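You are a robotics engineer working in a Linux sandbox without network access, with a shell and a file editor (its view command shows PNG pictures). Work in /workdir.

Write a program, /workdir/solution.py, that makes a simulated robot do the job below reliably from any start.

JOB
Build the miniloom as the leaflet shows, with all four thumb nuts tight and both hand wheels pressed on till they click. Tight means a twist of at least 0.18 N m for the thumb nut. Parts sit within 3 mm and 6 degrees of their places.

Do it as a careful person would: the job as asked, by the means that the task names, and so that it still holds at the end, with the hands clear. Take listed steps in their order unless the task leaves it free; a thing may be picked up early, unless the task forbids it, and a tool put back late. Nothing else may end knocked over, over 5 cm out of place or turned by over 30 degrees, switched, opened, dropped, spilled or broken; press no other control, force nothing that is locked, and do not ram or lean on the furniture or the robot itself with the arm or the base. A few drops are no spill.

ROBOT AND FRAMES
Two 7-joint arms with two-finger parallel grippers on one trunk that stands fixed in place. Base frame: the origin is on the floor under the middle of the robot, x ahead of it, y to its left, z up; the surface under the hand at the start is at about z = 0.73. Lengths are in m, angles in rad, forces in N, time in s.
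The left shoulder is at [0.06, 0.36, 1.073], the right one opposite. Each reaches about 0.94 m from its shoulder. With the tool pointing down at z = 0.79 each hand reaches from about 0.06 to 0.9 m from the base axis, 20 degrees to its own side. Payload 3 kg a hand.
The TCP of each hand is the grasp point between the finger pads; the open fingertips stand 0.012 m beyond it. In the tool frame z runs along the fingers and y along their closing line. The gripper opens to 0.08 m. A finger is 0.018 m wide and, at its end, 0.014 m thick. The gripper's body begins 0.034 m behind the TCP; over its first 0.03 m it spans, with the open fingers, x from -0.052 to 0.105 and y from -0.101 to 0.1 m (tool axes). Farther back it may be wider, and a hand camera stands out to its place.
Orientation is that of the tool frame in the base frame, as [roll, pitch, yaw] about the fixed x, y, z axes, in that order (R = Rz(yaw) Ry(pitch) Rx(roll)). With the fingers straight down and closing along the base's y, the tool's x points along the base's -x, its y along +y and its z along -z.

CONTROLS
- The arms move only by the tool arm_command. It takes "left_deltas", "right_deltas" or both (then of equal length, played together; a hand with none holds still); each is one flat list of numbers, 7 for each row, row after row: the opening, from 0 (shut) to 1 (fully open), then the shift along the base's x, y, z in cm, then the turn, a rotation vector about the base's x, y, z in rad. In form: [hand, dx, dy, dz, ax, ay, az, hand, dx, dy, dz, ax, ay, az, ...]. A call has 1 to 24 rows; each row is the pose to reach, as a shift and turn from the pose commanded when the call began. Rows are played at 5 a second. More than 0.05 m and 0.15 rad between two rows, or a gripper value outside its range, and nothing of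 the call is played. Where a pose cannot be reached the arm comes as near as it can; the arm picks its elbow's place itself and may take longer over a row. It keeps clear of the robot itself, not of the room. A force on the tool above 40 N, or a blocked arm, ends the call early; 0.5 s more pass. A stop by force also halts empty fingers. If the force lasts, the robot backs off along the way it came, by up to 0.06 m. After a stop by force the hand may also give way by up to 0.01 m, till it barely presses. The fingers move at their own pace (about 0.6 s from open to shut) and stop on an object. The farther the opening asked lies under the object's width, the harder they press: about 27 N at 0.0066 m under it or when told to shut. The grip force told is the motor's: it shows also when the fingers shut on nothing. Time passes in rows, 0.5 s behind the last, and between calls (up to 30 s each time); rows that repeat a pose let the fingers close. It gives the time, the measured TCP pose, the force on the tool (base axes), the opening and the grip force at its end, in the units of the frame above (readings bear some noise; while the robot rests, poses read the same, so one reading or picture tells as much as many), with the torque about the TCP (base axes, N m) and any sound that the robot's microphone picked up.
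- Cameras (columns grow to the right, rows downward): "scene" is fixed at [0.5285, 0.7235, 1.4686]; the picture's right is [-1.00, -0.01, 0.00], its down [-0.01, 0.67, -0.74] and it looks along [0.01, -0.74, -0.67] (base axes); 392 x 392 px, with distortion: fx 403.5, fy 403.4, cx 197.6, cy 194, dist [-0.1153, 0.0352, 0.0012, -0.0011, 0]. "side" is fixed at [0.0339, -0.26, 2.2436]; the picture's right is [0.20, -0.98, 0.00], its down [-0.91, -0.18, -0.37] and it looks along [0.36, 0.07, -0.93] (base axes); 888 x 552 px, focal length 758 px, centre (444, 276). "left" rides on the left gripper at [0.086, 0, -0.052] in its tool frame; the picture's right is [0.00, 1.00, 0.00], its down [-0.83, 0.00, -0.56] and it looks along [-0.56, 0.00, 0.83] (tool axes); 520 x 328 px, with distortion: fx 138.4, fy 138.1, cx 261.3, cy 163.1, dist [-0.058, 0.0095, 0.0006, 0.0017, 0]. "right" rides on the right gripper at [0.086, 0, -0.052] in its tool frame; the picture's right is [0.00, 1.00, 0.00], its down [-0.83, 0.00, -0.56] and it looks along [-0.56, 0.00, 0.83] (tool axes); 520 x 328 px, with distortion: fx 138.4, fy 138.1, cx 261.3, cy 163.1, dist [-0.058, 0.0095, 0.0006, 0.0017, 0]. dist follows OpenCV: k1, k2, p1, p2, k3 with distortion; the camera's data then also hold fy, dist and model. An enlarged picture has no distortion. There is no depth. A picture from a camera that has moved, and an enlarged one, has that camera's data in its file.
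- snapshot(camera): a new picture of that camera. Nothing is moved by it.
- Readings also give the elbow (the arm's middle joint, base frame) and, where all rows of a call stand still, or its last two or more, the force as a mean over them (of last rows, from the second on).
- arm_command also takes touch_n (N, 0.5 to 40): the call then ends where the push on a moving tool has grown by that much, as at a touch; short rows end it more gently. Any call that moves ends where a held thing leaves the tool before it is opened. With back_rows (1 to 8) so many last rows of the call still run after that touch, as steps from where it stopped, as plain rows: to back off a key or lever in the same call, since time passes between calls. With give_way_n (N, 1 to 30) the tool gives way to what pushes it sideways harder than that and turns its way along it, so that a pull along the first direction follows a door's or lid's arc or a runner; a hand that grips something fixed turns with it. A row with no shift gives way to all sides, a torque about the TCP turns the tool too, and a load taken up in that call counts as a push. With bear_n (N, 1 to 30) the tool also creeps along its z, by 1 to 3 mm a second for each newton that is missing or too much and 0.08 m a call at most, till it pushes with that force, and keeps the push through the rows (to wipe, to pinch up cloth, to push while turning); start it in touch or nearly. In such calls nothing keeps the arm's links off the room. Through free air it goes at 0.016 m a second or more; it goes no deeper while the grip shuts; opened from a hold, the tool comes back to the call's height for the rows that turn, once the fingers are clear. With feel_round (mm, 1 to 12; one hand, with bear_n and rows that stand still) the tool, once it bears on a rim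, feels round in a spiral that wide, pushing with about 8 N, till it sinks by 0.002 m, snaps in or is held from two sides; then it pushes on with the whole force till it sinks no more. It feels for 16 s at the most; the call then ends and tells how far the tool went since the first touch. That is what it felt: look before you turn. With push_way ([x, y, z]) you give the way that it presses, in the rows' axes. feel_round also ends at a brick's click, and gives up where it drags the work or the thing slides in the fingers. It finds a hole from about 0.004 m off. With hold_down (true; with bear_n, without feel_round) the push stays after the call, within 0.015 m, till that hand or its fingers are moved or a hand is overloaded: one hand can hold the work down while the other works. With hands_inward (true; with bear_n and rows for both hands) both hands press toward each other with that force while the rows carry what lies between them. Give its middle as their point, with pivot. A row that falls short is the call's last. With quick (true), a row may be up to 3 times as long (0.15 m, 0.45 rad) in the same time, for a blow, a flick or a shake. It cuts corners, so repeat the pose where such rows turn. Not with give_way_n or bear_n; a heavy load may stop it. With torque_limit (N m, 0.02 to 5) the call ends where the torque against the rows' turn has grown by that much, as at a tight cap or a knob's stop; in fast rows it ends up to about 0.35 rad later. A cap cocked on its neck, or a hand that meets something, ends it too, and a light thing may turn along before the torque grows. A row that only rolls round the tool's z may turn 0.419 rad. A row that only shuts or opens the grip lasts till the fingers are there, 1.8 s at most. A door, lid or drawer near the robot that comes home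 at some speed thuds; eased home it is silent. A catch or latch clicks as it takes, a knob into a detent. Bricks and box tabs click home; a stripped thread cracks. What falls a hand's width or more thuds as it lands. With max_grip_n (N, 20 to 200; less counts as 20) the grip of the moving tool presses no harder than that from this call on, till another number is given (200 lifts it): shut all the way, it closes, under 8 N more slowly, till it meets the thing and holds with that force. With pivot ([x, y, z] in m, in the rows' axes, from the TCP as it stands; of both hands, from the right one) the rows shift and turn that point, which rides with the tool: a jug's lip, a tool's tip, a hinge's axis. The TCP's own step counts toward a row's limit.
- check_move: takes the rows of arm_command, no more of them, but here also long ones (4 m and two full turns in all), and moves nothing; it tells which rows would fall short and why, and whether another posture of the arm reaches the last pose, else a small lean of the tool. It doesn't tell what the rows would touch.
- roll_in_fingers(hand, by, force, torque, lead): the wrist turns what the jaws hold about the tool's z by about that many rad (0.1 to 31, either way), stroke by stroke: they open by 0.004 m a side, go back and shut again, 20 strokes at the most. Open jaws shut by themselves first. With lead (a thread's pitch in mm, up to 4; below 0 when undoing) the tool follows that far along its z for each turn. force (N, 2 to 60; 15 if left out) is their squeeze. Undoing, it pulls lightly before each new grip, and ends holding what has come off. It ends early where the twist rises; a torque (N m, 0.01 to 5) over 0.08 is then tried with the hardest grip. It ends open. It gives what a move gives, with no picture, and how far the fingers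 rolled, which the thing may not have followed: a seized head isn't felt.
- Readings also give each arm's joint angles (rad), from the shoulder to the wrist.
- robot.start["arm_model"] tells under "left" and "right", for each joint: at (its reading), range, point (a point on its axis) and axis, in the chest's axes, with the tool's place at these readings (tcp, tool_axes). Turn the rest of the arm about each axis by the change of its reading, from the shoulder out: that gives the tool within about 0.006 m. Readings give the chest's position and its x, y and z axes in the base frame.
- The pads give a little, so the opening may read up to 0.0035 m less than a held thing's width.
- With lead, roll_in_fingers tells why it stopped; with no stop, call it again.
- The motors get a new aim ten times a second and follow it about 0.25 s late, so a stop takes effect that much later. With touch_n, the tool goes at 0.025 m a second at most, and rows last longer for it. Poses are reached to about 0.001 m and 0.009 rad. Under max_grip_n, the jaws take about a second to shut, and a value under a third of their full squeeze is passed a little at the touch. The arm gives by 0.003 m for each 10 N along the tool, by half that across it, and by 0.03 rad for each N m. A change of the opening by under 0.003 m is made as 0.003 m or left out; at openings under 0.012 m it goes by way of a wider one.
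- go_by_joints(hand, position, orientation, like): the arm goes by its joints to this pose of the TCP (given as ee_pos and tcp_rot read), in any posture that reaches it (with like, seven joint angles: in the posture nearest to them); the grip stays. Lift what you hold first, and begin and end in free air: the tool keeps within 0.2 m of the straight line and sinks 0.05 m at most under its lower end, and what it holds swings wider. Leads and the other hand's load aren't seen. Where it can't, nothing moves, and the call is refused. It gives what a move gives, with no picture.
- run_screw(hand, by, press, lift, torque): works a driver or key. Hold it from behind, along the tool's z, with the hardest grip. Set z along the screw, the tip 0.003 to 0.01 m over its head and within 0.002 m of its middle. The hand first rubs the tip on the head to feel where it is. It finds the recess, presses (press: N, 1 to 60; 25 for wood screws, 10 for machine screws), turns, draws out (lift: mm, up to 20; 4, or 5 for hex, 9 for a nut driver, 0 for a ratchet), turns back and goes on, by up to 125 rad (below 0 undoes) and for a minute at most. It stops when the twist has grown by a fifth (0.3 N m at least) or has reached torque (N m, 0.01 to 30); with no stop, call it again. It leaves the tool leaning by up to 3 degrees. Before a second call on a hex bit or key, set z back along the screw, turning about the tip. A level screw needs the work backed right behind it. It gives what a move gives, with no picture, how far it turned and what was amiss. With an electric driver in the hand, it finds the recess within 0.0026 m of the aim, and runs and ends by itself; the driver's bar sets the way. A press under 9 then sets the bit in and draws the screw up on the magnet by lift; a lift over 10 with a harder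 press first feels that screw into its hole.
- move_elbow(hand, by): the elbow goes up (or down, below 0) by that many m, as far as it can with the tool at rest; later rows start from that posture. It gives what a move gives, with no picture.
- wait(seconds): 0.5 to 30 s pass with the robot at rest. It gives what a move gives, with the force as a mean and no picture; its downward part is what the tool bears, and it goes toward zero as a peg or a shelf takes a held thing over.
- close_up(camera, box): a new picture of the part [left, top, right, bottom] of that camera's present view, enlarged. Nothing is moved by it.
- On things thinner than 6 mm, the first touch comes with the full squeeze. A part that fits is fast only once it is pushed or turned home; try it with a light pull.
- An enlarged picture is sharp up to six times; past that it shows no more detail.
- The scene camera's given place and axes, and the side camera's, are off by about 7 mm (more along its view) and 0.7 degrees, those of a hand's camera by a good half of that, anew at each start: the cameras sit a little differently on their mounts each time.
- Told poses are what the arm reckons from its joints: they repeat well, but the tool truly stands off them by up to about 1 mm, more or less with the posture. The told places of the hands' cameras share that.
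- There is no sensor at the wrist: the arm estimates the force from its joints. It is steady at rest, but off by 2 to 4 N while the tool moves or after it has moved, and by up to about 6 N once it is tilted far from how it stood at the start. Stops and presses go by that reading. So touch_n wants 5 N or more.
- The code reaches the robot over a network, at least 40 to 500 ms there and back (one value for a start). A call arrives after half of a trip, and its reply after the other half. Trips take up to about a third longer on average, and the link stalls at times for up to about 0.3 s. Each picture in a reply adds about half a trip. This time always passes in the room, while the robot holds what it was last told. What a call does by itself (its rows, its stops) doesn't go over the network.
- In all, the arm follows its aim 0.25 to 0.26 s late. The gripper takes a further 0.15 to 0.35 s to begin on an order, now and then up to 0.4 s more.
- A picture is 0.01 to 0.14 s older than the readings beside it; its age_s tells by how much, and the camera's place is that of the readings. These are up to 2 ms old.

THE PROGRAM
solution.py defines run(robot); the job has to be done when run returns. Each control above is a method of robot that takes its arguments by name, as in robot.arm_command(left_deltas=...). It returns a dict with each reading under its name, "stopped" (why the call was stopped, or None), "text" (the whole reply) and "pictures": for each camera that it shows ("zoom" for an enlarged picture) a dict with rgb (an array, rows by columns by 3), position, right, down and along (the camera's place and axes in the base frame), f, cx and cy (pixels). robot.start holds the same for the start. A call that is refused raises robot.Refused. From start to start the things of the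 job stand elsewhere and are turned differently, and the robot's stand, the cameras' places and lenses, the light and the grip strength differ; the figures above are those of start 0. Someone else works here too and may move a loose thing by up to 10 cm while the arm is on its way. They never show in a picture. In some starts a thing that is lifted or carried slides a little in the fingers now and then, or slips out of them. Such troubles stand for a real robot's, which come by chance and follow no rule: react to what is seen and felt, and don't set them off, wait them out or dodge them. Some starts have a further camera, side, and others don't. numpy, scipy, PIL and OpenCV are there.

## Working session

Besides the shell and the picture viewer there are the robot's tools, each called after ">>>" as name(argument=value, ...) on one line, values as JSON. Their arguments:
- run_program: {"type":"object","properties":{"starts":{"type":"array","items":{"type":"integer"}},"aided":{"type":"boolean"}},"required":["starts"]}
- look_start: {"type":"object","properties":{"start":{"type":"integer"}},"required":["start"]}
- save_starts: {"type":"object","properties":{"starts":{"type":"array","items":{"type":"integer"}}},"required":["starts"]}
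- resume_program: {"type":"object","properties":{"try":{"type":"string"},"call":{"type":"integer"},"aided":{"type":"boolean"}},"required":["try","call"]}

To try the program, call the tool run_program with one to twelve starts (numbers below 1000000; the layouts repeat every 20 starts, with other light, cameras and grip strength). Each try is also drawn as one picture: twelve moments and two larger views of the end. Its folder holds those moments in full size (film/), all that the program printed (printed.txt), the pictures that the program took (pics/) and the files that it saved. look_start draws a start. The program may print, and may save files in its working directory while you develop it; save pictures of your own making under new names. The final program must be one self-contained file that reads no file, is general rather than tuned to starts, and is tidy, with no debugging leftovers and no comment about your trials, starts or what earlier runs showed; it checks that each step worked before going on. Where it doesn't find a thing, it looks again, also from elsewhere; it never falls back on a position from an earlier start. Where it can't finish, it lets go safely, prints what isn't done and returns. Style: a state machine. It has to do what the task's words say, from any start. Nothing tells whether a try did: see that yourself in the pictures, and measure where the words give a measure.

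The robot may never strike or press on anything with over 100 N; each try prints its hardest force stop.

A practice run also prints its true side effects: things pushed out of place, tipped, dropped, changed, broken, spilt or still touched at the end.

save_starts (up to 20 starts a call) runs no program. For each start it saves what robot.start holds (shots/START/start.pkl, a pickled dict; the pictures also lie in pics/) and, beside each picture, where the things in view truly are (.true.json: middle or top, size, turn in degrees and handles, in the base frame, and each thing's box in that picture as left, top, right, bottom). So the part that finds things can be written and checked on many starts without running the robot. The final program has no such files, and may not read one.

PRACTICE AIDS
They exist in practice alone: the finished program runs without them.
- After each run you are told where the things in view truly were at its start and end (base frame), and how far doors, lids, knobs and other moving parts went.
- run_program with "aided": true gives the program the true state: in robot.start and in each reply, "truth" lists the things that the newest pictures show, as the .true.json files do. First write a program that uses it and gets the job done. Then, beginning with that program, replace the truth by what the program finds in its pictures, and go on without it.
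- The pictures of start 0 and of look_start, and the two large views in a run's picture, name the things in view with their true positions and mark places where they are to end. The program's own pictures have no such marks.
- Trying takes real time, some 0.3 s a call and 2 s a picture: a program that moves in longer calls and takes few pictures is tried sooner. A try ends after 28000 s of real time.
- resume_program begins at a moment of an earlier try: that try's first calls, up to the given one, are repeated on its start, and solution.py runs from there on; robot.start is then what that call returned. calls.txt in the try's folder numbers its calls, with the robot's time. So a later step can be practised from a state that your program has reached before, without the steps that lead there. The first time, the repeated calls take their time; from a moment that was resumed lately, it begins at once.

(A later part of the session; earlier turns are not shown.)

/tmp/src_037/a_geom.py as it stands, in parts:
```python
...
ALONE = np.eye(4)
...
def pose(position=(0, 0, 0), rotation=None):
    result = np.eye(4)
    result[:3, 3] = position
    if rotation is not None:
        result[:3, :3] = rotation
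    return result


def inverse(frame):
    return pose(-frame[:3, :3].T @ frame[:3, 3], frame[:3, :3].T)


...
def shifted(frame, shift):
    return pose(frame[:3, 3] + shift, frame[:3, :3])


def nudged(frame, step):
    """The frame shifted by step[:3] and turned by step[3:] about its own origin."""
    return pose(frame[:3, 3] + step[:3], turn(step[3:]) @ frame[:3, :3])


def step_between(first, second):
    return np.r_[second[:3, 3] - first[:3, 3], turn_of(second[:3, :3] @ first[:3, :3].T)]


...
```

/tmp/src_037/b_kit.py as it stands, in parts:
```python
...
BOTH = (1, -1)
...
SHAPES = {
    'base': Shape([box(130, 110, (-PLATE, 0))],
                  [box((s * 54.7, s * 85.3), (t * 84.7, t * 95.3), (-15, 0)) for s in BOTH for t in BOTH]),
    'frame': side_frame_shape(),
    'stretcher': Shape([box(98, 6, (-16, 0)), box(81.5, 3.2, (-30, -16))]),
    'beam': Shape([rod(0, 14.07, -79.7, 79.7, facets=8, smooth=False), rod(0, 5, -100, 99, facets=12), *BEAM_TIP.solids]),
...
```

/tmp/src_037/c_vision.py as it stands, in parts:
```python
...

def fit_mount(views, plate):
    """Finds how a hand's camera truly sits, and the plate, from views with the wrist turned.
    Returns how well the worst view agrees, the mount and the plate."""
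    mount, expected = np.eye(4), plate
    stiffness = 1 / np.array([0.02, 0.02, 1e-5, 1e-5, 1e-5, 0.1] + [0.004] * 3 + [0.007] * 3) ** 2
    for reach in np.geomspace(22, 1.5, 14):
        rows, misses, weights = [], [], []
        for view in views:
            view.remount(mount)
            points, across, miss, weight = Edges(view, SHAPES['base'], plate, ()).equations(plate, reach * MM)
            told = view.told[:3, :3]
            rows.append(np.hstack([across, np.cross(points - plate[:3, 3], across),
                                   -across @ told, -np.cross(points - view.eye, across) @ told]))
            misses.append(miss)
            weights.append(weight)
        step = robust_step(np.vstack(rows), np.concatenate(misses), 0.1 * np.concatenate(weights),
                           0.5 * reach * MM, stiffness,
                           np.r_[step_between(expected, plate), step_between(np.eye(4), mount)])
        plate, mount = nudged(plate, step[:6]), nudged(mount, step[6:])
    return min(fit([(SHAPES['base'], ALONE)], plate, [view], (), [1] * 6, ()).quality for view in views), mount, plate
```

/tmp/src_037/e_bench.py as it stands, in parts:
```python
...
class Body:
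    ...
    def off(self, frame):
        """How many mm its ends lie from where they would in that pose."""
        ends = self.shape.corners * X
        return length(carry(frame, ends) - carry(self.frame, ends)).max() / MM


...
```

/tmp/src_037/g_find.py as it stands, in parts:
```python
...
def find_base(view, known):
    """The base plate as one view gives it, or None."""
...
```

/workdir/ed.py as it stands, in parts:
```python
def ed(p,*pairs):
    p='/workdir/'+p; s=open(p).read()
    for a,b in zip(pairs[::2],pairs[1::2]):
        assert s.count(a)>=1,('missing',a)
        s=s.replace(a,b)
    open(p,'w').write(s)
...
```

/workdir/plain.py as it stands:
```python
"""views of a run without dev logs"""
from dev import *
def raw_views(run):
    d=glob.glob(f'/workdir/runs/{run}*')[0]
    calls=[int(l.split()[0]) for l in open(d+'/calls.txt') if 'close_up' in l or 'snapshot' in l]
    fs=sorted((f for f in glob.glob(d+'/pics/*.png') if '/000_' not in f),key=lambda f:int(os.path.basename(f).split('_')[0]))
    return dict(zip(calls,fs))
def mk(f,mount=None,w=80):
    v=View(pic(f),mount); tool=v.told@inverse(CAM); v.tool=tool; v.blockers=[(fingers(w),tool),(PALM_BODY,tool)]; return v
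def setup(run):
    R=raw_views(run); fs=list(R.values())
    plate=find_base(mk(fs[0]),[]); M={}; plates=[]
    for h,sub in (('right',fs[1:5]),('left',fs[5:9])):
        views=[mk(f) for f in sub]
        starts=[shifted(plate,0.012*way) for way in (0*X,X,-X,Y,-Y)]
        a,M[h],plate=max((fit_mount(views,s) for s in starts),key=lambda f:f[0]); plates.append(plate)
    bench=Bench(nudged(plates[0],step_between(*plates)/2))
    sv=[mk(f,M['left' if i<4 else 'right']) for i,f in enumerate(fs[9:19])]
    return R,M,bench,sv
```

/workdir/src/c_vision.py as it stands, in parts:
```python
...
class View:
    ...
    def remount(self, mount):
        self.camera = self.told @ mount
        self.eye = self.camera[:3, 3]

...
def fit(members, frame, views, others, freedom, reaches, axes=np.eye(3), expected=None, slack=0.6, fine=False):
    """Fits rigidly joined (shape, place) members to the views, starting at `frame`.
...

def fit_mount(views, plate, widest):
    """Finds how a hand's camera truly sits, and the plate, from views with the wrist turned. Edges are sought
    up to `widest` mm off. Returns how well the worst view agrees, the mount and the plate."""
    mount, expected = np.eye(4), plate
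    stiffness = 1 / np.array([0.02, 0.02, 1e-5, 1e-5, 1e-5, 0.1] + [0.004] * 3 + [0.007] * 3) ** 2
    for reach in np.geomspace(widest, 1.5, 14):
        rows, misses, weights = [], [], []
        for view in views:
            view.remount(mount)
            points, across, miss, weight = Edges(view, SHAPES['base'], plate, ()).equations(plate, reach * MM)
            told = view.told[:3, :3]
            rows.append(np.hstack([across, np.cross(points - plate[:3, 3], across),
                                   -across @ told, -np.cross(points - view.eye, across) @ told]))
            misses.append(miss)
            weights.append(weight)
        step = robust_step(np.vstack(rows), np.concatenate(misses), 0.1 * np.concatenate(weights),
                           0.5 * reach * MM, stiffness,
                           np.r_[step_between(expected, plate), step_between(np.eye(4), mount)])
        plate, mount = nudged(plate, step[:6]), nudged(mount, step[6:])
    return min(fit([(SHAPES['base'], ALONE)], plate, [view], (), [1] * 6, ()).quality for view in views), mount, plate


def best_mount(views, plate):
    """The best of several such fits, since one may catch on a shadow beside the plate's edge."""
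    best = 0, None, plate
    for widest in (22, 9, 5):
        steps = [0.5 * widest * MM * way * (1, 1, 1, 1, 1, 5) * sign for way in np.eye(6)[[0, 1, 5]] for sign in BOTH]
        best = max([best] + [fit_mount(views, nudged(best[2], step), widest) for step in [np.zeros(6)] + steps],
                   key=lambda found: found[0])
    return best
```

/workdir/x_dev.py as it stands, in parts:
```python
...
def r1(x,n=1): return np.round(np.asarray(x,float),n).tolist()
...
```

```bash
cd /workdir; cat > /tmp/a8.py <<'EOF'
from plain import *
for r in sys.argv[1:]:
    fs=list(raw_views(r).values())
    plate=find_base(mk(fs[0]),[]); print(r)
    for h,sub in (('right',fs[1:5]),('left',fs[5:9])):
        views=[mk(f) for f in sub]
        a,m,plate=fit_mount(views,plate,22); print(' ',h,round(a,2),r1(step_between(ALONE,m)*1e3)); P=pose(plate[:3,3])
        for v in ([mk(fs[0])] if h=='right' else [])+views:
            v.remount(m)
            F=max((fit([(SHAPES['base'],ALONE)],nudged(P,s),[v],(),(9,9,9,3,3,3),(6,4,3,2,1.5,1,1)) for s in [np.zeros(6)]+[k*w*(.005,.005,1,1,1,.02) for w in np.eye(6)[[0,1,5]] for k in BOTH]),key=lambda F:F.merit)
            true_cam=P@inverse(F.frame)@v.camera
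            print('    ',r1([F.quality,F.weakest],2),'plate',r1(step_between(P,F.frame)*1e3),'mount',r1(step_between(ALONE,inverse(v.told)@true_cam)*1e3),'f',r1(v.focal[0]),'tool',r1(v.tool[:3,3],2))
EOF
python3 /tmp/a8.py 043_start338 036_start136 029_start74; head -c 600 runs/043_start338/pics/008_zoom.json; grep -E '^(4|5|6|7|8|9|1[0-9]) ' runs/043_start338/calls.txt | tr '\n' ' '
```

```text
043_start338
  right 0.7 [-0.5, 3.0, -2.6, 0.7, 7.8, -4.5]
     [0.96, 0.94] plate [1.5, 2.4, 0.1, 3.2, 32.2, 19.9] mount [3.1, -14.6, -5.5, -31.6, -6.0, 9.9] f 132.1 tool [0.52, -0.06, 1.14]
     [0.99, 0.99] plate [0.0, 0.1, 0.0, -4.1, -3.2, 19.0] mount [-0.3, 2.1, -3.0, -2.8, 0.2, 13.4] f 233.3 tool [0.66, -0.01, 0.95]
     [0.98, 0.93] plate [1.1, -0.3, 0.1, -0.3, -0.5, 18.2] mount [-0.1, 1.7, -3.0, 1.2, 1.9, 12.7] f 233.3 tool [0.72, -0.06, 0.95]
     [0.99, 0.99] plate [-0.4, 1.0, 0.2, -3.0, 9.3, 21.4] mount [0.7, 0.9, -3.0, -8.6, -7.1, 11.1] f 233.3 tool [0.62, -0.04, 0.95]
     [0.99, 0.98] plate [0.4, 0.0, -0.4, -2.3, -1.1, 20.6] mount [0.2, 3.7, -2.9, 3.1, -3.3, 12.9] f 233.3 tool [0.67, -0.06, 0.95]
  left 0.99 [1.1, 0.6, 3.9, 1.4, -4.3, -4.5]
     [1.0, 0.99] plate [-0.2, -0.0, -0.2, -0.2, -2.4, -1.8] mount [1.7, 0.8, 3.8, 2.0, -5.2, -7.2] f 233.3 tool [0.66, -0.06, 0.95]
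     [0.99, 0.98] plate [-0.0, 0.1, 0.0, -2.3, -2.9, -1.1] mount [0.3, 1.4, 4.0, 4.4, -1.7, -4.7] f 233.3 tool [0.7, 0.02, 0.96]
     [1.0, 1.0] plate [-0.0, -0.1, 0.0, 4.6, 2.3, -0.7] mount [2.0, 0.0, 3.7, -0.9, -6.6, -8.5] f 233.3 tool [0.62, -0.03, 0.95]
     [0.99, 0.98] plate [0.2, -0.3, -0.0, 8.0, 0.6, -1.9] mount [2.7, 2.1, 4.5, 7.4, -7.8, -9.1] f 233.3 tool [0.67, -0.01, 0.95]
036_start136
  right 0.97 [-0.9, 5.4, -4.5, 2.2, -4.6, 0.5]
     [0.97, 0.95] plate [1.1, -0.6, -0.7, 5.9, 20.7, -11.7] mount [0.2, -5.2, -7.9, -18.6, -2.9, -12.4] f 132.1 tool [0.52, -0.06, 1.14]
     [1.0, 1.0] plate [0.1, -0.0, -0.3, 1.7, 0.3, -14.0] mount [-1.5, 6.0, -4.6, 3.8, 2.7, -11.3] f 233.3 tool [0.61, -0.06, 0.95]
     [1.0, 0.98] plate [0.3, 0.2, 0.2, -2.3, -2.0, -13.2] mount [-1.7, 5.4, -4.3, 4.0, 2.1, -11.0] f 233.3 tool [0.68, -0.08, 0.94]
     [1.0, 0.99] plate [-0.2, -0.5, 0.1, 5.2, 4.6, -12.8] mount [-0.9, 4.3, -4.8, -2.4, 2.1, -11.6] f 233.3 tool [0.57, -0.08, 0.95]
     [1.0, 0.99] plate [0.2, 0.0, -0.1, -0.0, -0.2, -13.2] mount [-1.8, 5.4, -4.6, 2.3, 2.6, -10.5] f 233.3 tool [0.62, -0.1, 0.95]
  left 0.96 [0.2, 0.1, -0.4, 0.4, -4.5, 3.9]
     [1.0, 1.0] plate [-0.0, -0.0, -0.2, -0.1, -1.6, -2.9] mount [0.5, 0.4, -0.5, 0.7, -4.1, 0.7] f 233.3 tool [0.61, -0.11, 0.95]
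     [0.99, 0.97] plate [-0.1, 0.5, 0.1, -6.7, -4.3, -1.1] mount [-2.1, 1.4, -0.2, 4.7, 2.1, 5.2] f 233.3 tool [0.66, -0.04, 0.95]
     [0.99, 0.99] plate [-0.1, -0.4, 0.6, -0.1, 4.0, -3.8] mount [0.1, -1.2, -0.3, -3.6, -1.4, 1.7] f 233.3 tool [0.57, -0.09, 0.95]
     [0.99, 0.98] plate [0.1, -0.1, 0.0, 4.3, -2.7, -4.2] mount [0.3, 1.4, 0.2, 5.4, -2.6, 0.1] f 233.3 tool [0.62, -0.06, 0.95]
029_start74
  right 0.79 [3.0, 4.3, 5.2, -1.5, 0.6, -0.7]
     [0.98, 0.97] plate [0.9, 0.2, 1.3, 3.1, 9.7, -4.0] mount [3.7, -1.5, 4.3, -11.1, 0.3, -5.7] f 132.1 tool [0.52, -0.06, 1.14]
     [1.0, 0.99] plate [0.1, -0.0, -0.3, 2.1, -0.9, -6.3] mount [2.6, 5.0, 5.1, 0.7, 4.6, -5.6] f 233.3 tool [0.55, -0.06, 0.95]
     [0.99, 0.95] plate [1.3, 0.0, 0.1, -1.4, -3.9, -5.5] mount [2.7, 4.0, 5.2, 2.4, 3.7, -5.4] f 233.3 tool [0.62, -0.09, 0.94]
     [1.0, 1.0] plate [-0.2, -0.2, 0.1, 2.7, 3.4, -5.2] mount [3.1, 3.5, 5.0, -4.8, 3.0, -6.1] f 233.3 tool [0.51, -0.09, 0.95]
     [1.0, 0.99] plate [0.3, 0.1, -0.2, -1.9, -1.9, -5.4] mount [2.5, 5.0, 5.2, 1.2, 3.4, -5.4] f 233.3 tool [0.56, -0.11, 0.95]
  left 0.97 [0.2, -1.9, -1.6, -1.0, -0.2, -2.3]
     [1.0, 0.99] plate [-0.4, 0.1, -0.2, -1.3, -3.7, -5.9] mount [1.1, -1.2, -1.5, 0.9, 0.2, -9.1] f 233.3 tool [0.56, -0.11, 0.95]
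     [0.99, 0.96] plate [0.0, 0.2, 0.4, -4.3, -3.9, -5.7] mount [-1.2, -1.1, -0.9, 2.9, 5.7, -6.2] f 233.3 tool [0.63, -0.08, 0.94]
     [0.99, 0.98] plate [0.3, 0.1, 0.0, 0.4, 4.8, -5.7] mount [-0.7, -3.3, -2.2, -5.8, 3.9, -6.1] f 233.3 tool [0.52, -0.08, 0.95]
     [0.99, 0.97] plate [-0.2, -0.3, -0.3, 5.0, -0.2, -7.5] mount [0.5, -0.5, -1.3, 3.1, 1.5, -10.2] f 233.3 tool [0.57, -0.06, 0.95]
{"position": [0.6469, -0.0957, 1.0], "right": [-0.9858, 0.1678, -0.0011], "down": [0.1378, 0.8129, 0.5658], "along": [0.0958, 0.5577, -0.8246], "f": 233.3, "cx": 264.6, "cy": 304.4, "age_s": 0.039}4 7.5 s close_up 5 11.2 s arm_command 6 11.3 s close_up 7 14.7 s arm_command 8 14.8 s close_up 9 17.1 s arm_command 10 17.1 s close_up 11 20.0 s arm_command 12 20.0 s close_up 13 24.9 s arm_command 14 26.4 s go_by_joints 15 31.5 s arm_command 16 32.8 s go_by_joints 17 32.9 s close_up 18 36.3 s arm_command 19 36.4 s close_up 
```

```bash
cd /workdir; python3 - <<'EOF'
from ed import *
sub('src/c_vision.py','\n\ndef best_mount',None,'')
ed('src/c_vision.py','''def fit_mount(views, plate, widest):
    """Finds how a hand's camera truly sits, and the plate, from views with the wrist turned. Edges are sought
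    up to `widest` mm off. Returns how well the worst view agrees, the mount and the plate."""
''','''def fit_mount(views, plate):
    """Finds how a hand's camera truly sits, and the plate, from views with the hand turned and shifted.
    Returns how well the worst view agrees, the mount and the plate."""
''',"np.geomspace(widest, 1.5, 14)","np.geomspace(22, 1.5, 14)")
EOF
cp /tmp/src_037/h_build.py src/h_build.py; diff -r src /tmp/src_037 | grep -c .
cat > /tmp/a9.py <<'EOF'
from plain import *
for r in sys.argv[1:]:
    fs=list(raw_views(r).values()); k=0
    while (plate:=find_base(mk(fs[k]),[])) is None: k+=1
    fs=fs[k:]; out=r
    for h,sub,ex in (('right',fs[1:5],[fs[14],fs[15]]),('left',fs[5:9],[fs[11],fs[12]])):
        views=[mk(f) for f in sub]
        a,m,plate=fit_mount(views,plate)
        a2,m2,p2=fit_mount(views+[mk(f) for f in ex],plate)
        out+=f" {plate[1,0]*1e3:.1f} {p2[1,0]*1e3:.1f} {a:.2f} {a2:.2f}"
    print(out,flush=True)
EOF
./par.sh /tmp/a9.py $(ls runs | grep -E '^0(34|36|37|43)') > /tmp/cal1; grep -E '338|136|128|303' /tmp/cal1; python3 -c "
import numpy as np
A=np.array([l.split()[1:] for l in open('/tmp/cal1')],float); np.set_printoptions(precision=2,suppress=True); print(A.mean(0),A.std(0),A.min(0),A.max(0),sep='\n')"
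```

```text
22
034_start128 -9.1 -0.4 0.97 0.67 -0.6 -0.5 0.99 0.83
036_start136 -13.3 -0.8 0.97 0.69 -3.4 0.9 0.96 0.80
043_start303 11.8 4.0 0.86 0.64 0.6 1.2 0.99 0.76
043_start338 18.9 2.7 0.70 0.59 -1.6 -0.3 0.99 0.83
[0.74 0.52 0.94 0.68 0.45 0.9  0.97 0.74]
[4.86 1.16 0.05 0.04 3.14 1.04 0.03 0.06]
[-13.3   -2.     0.7    0.59  -6.6   -1.4    0.81   0.62]
[18.9   4.    0.99  0.81 10.2   2.8   0.99  0.85]
```

```bash
cd /workdir && ls src && wc -l src/* && grep -n "def calibrate" -A70 src/h_build.py
```

```text
a_geom.py
b_kit.py
c_vision.py
d_arm.py
e_bench.py
f_plan.py
g_find.py
h_build.py
   184 src/a_geom.py
   110 src/b_kit.py
   201 src/c_vision.py
   158 src/d_arm.py
   129 src/e_bench.py
   451 src/f_plan.py
   342 src/g_find.py
   684 src/h_build.py
  2259 total
194:    def calibrate(self):
195-        """Looks at the plate with each wrist turned four ways, to learn how its camera sits."""
196-        plate, plates = self.bench.plate.frame, []
197-        for hand in ('right', 'left'):
198-            views = []
199-            for yaw, tilt in ((-1.4, 0), (0, 0.25), (0, -0.3), (0.9, 0)):
200-                swing = turn(Z * yaw * SIDES[hand]) @ turn(Y * tilt)
201-                views.append(self.view_from(hand, plate[:3, 3] + swing @ (-0.06, 0, 0.25), swing @ DOWN))
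202-            starts = [shifted(plate, 0.012 * way) for way in (0 * X, X, -X, Y, -Y)]
203-            agreement, mount, plate = max((fit_mount(views, start) for start in starts), key=lambda found: found[0])
204-            if agreement < 0.6:
205-                raise Mishap('the plate does not look the same from all sides')
206-            self.arm.mount = mount
207-            plates.append(plate)
208-        self.bench = Bench(nudged(plates[0], step_between(*plates) / 2))
209-        self.planner = Planner(self.bench)
210-        return self.survey
211-
212-    def survey(self):
213-        """Looks over the whole table, from new places each time."""
214-        bench = self.bench
215-        views = self.look_all_over(((0, 0, 0), (0.04, -0.1, -0.03), (-0.03, 0.09, -0.03))[self.sweeps % 3])
216-        self.sweeps += 1
217-        if all(body.kind != 'leaflet' or body.centre[1] > bench.high[1] for body in bench.fixed):
218-            bench.fixed.append(find_leaflet(views, bench.origin))
219-        for upright in (False, True) if bench.loose or bench.fitted else (True,):
220-            self.leads += find_parts(bench, views, -np.inf, np.inf, bench.rests, upright)
221-        return self.plan
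222-
223-    def search(self):
224-        """Looks round a place for missing parts, however they lie."""
225-        centre = self.leads[0]
226-        self.leads = [lead for lead in self.leads if length((lead - centre)[:2]) > 0.05]
227-        views = self.look_round(centre)
228-        if length((centre - self.bench.plate.centre)[:2]) < 0.2:
229-            self.measure_loom(views, 6)
230-        self.searches += 1
231-        low, high = centre[:2] - 0.28, centre[:2] + 0.28
232-        for upright in (False, True):
233-            leads = find_parts(self.bench, views, low, high, self.guesses + self.bench.rests, upright)
234-            self.leads += [lead for lead in leads if length((lead - centre)[:2]) > 0.05 and self.searches < 6]
235-        return self.plan
236-
237-    def examine_beam(self):
238-        """Looks closely at both ends of a beam, to be sure which has the long tip."""
239-        beam = self.examined[-1]
240-        hand, eye = 'left' if beam.centre[1] > 0 else 'right', np.r_[beam.centre[:2] - (0.05, 0), TABLE_Z + 0.28]
241-        views = [self.view_from(hand, eye, points=carry(beam.frame, 1.25 * beam.shape.corners))]
242-        scene = self.scene(views, beam)
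243-        sighting = scene.locate('beam', beam.frame, 5)
244-        if sighting.sure > 0.45:
245-            beam.frame = max((sighting.frame, sighting.frame @ at(0, 0, 0, 180)), key=scene.tip_shows)
246-        return self.plan
247-
248-    # -- mishaps
249-
250-    def recover(self):
251-        arm, job = self.arm, self.job
252-        if self.taken_at is not None:
253-            self.planner.bar(job.hand, self.taken_at)
254-        if self.held is not None:
255-            if self.holding():
256-                return self.withdraw
257-            job.part.frame, self.held = arm.pose @ self.held, None
258-            self.lose(job.part, job.source.frame, shifted(job.target.frame, (job.kind == 'nut') * 6.5 * MM * Z))
259-            arm.grip(min(arm.width + 0.012, (job.grasp.width + 8) * MM))
260-        self.unbrace()
261-        for other in self.arms.values():
262-            if length(other.pose[:3, 3] - MEETING) < 0.12:
263-                other.move(other.pose @ at(0, 0, -130), stride=0.02)
264-        if arm.pose[2, 3] < TABLE_Z + 0.2:
```

```bash
cd /workdir; cat build.sh
```

```text
#!/bin/bash
cd /workdir; cat src/*.py "$@" > solution.py; python3 -m py_compile solution.py
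```

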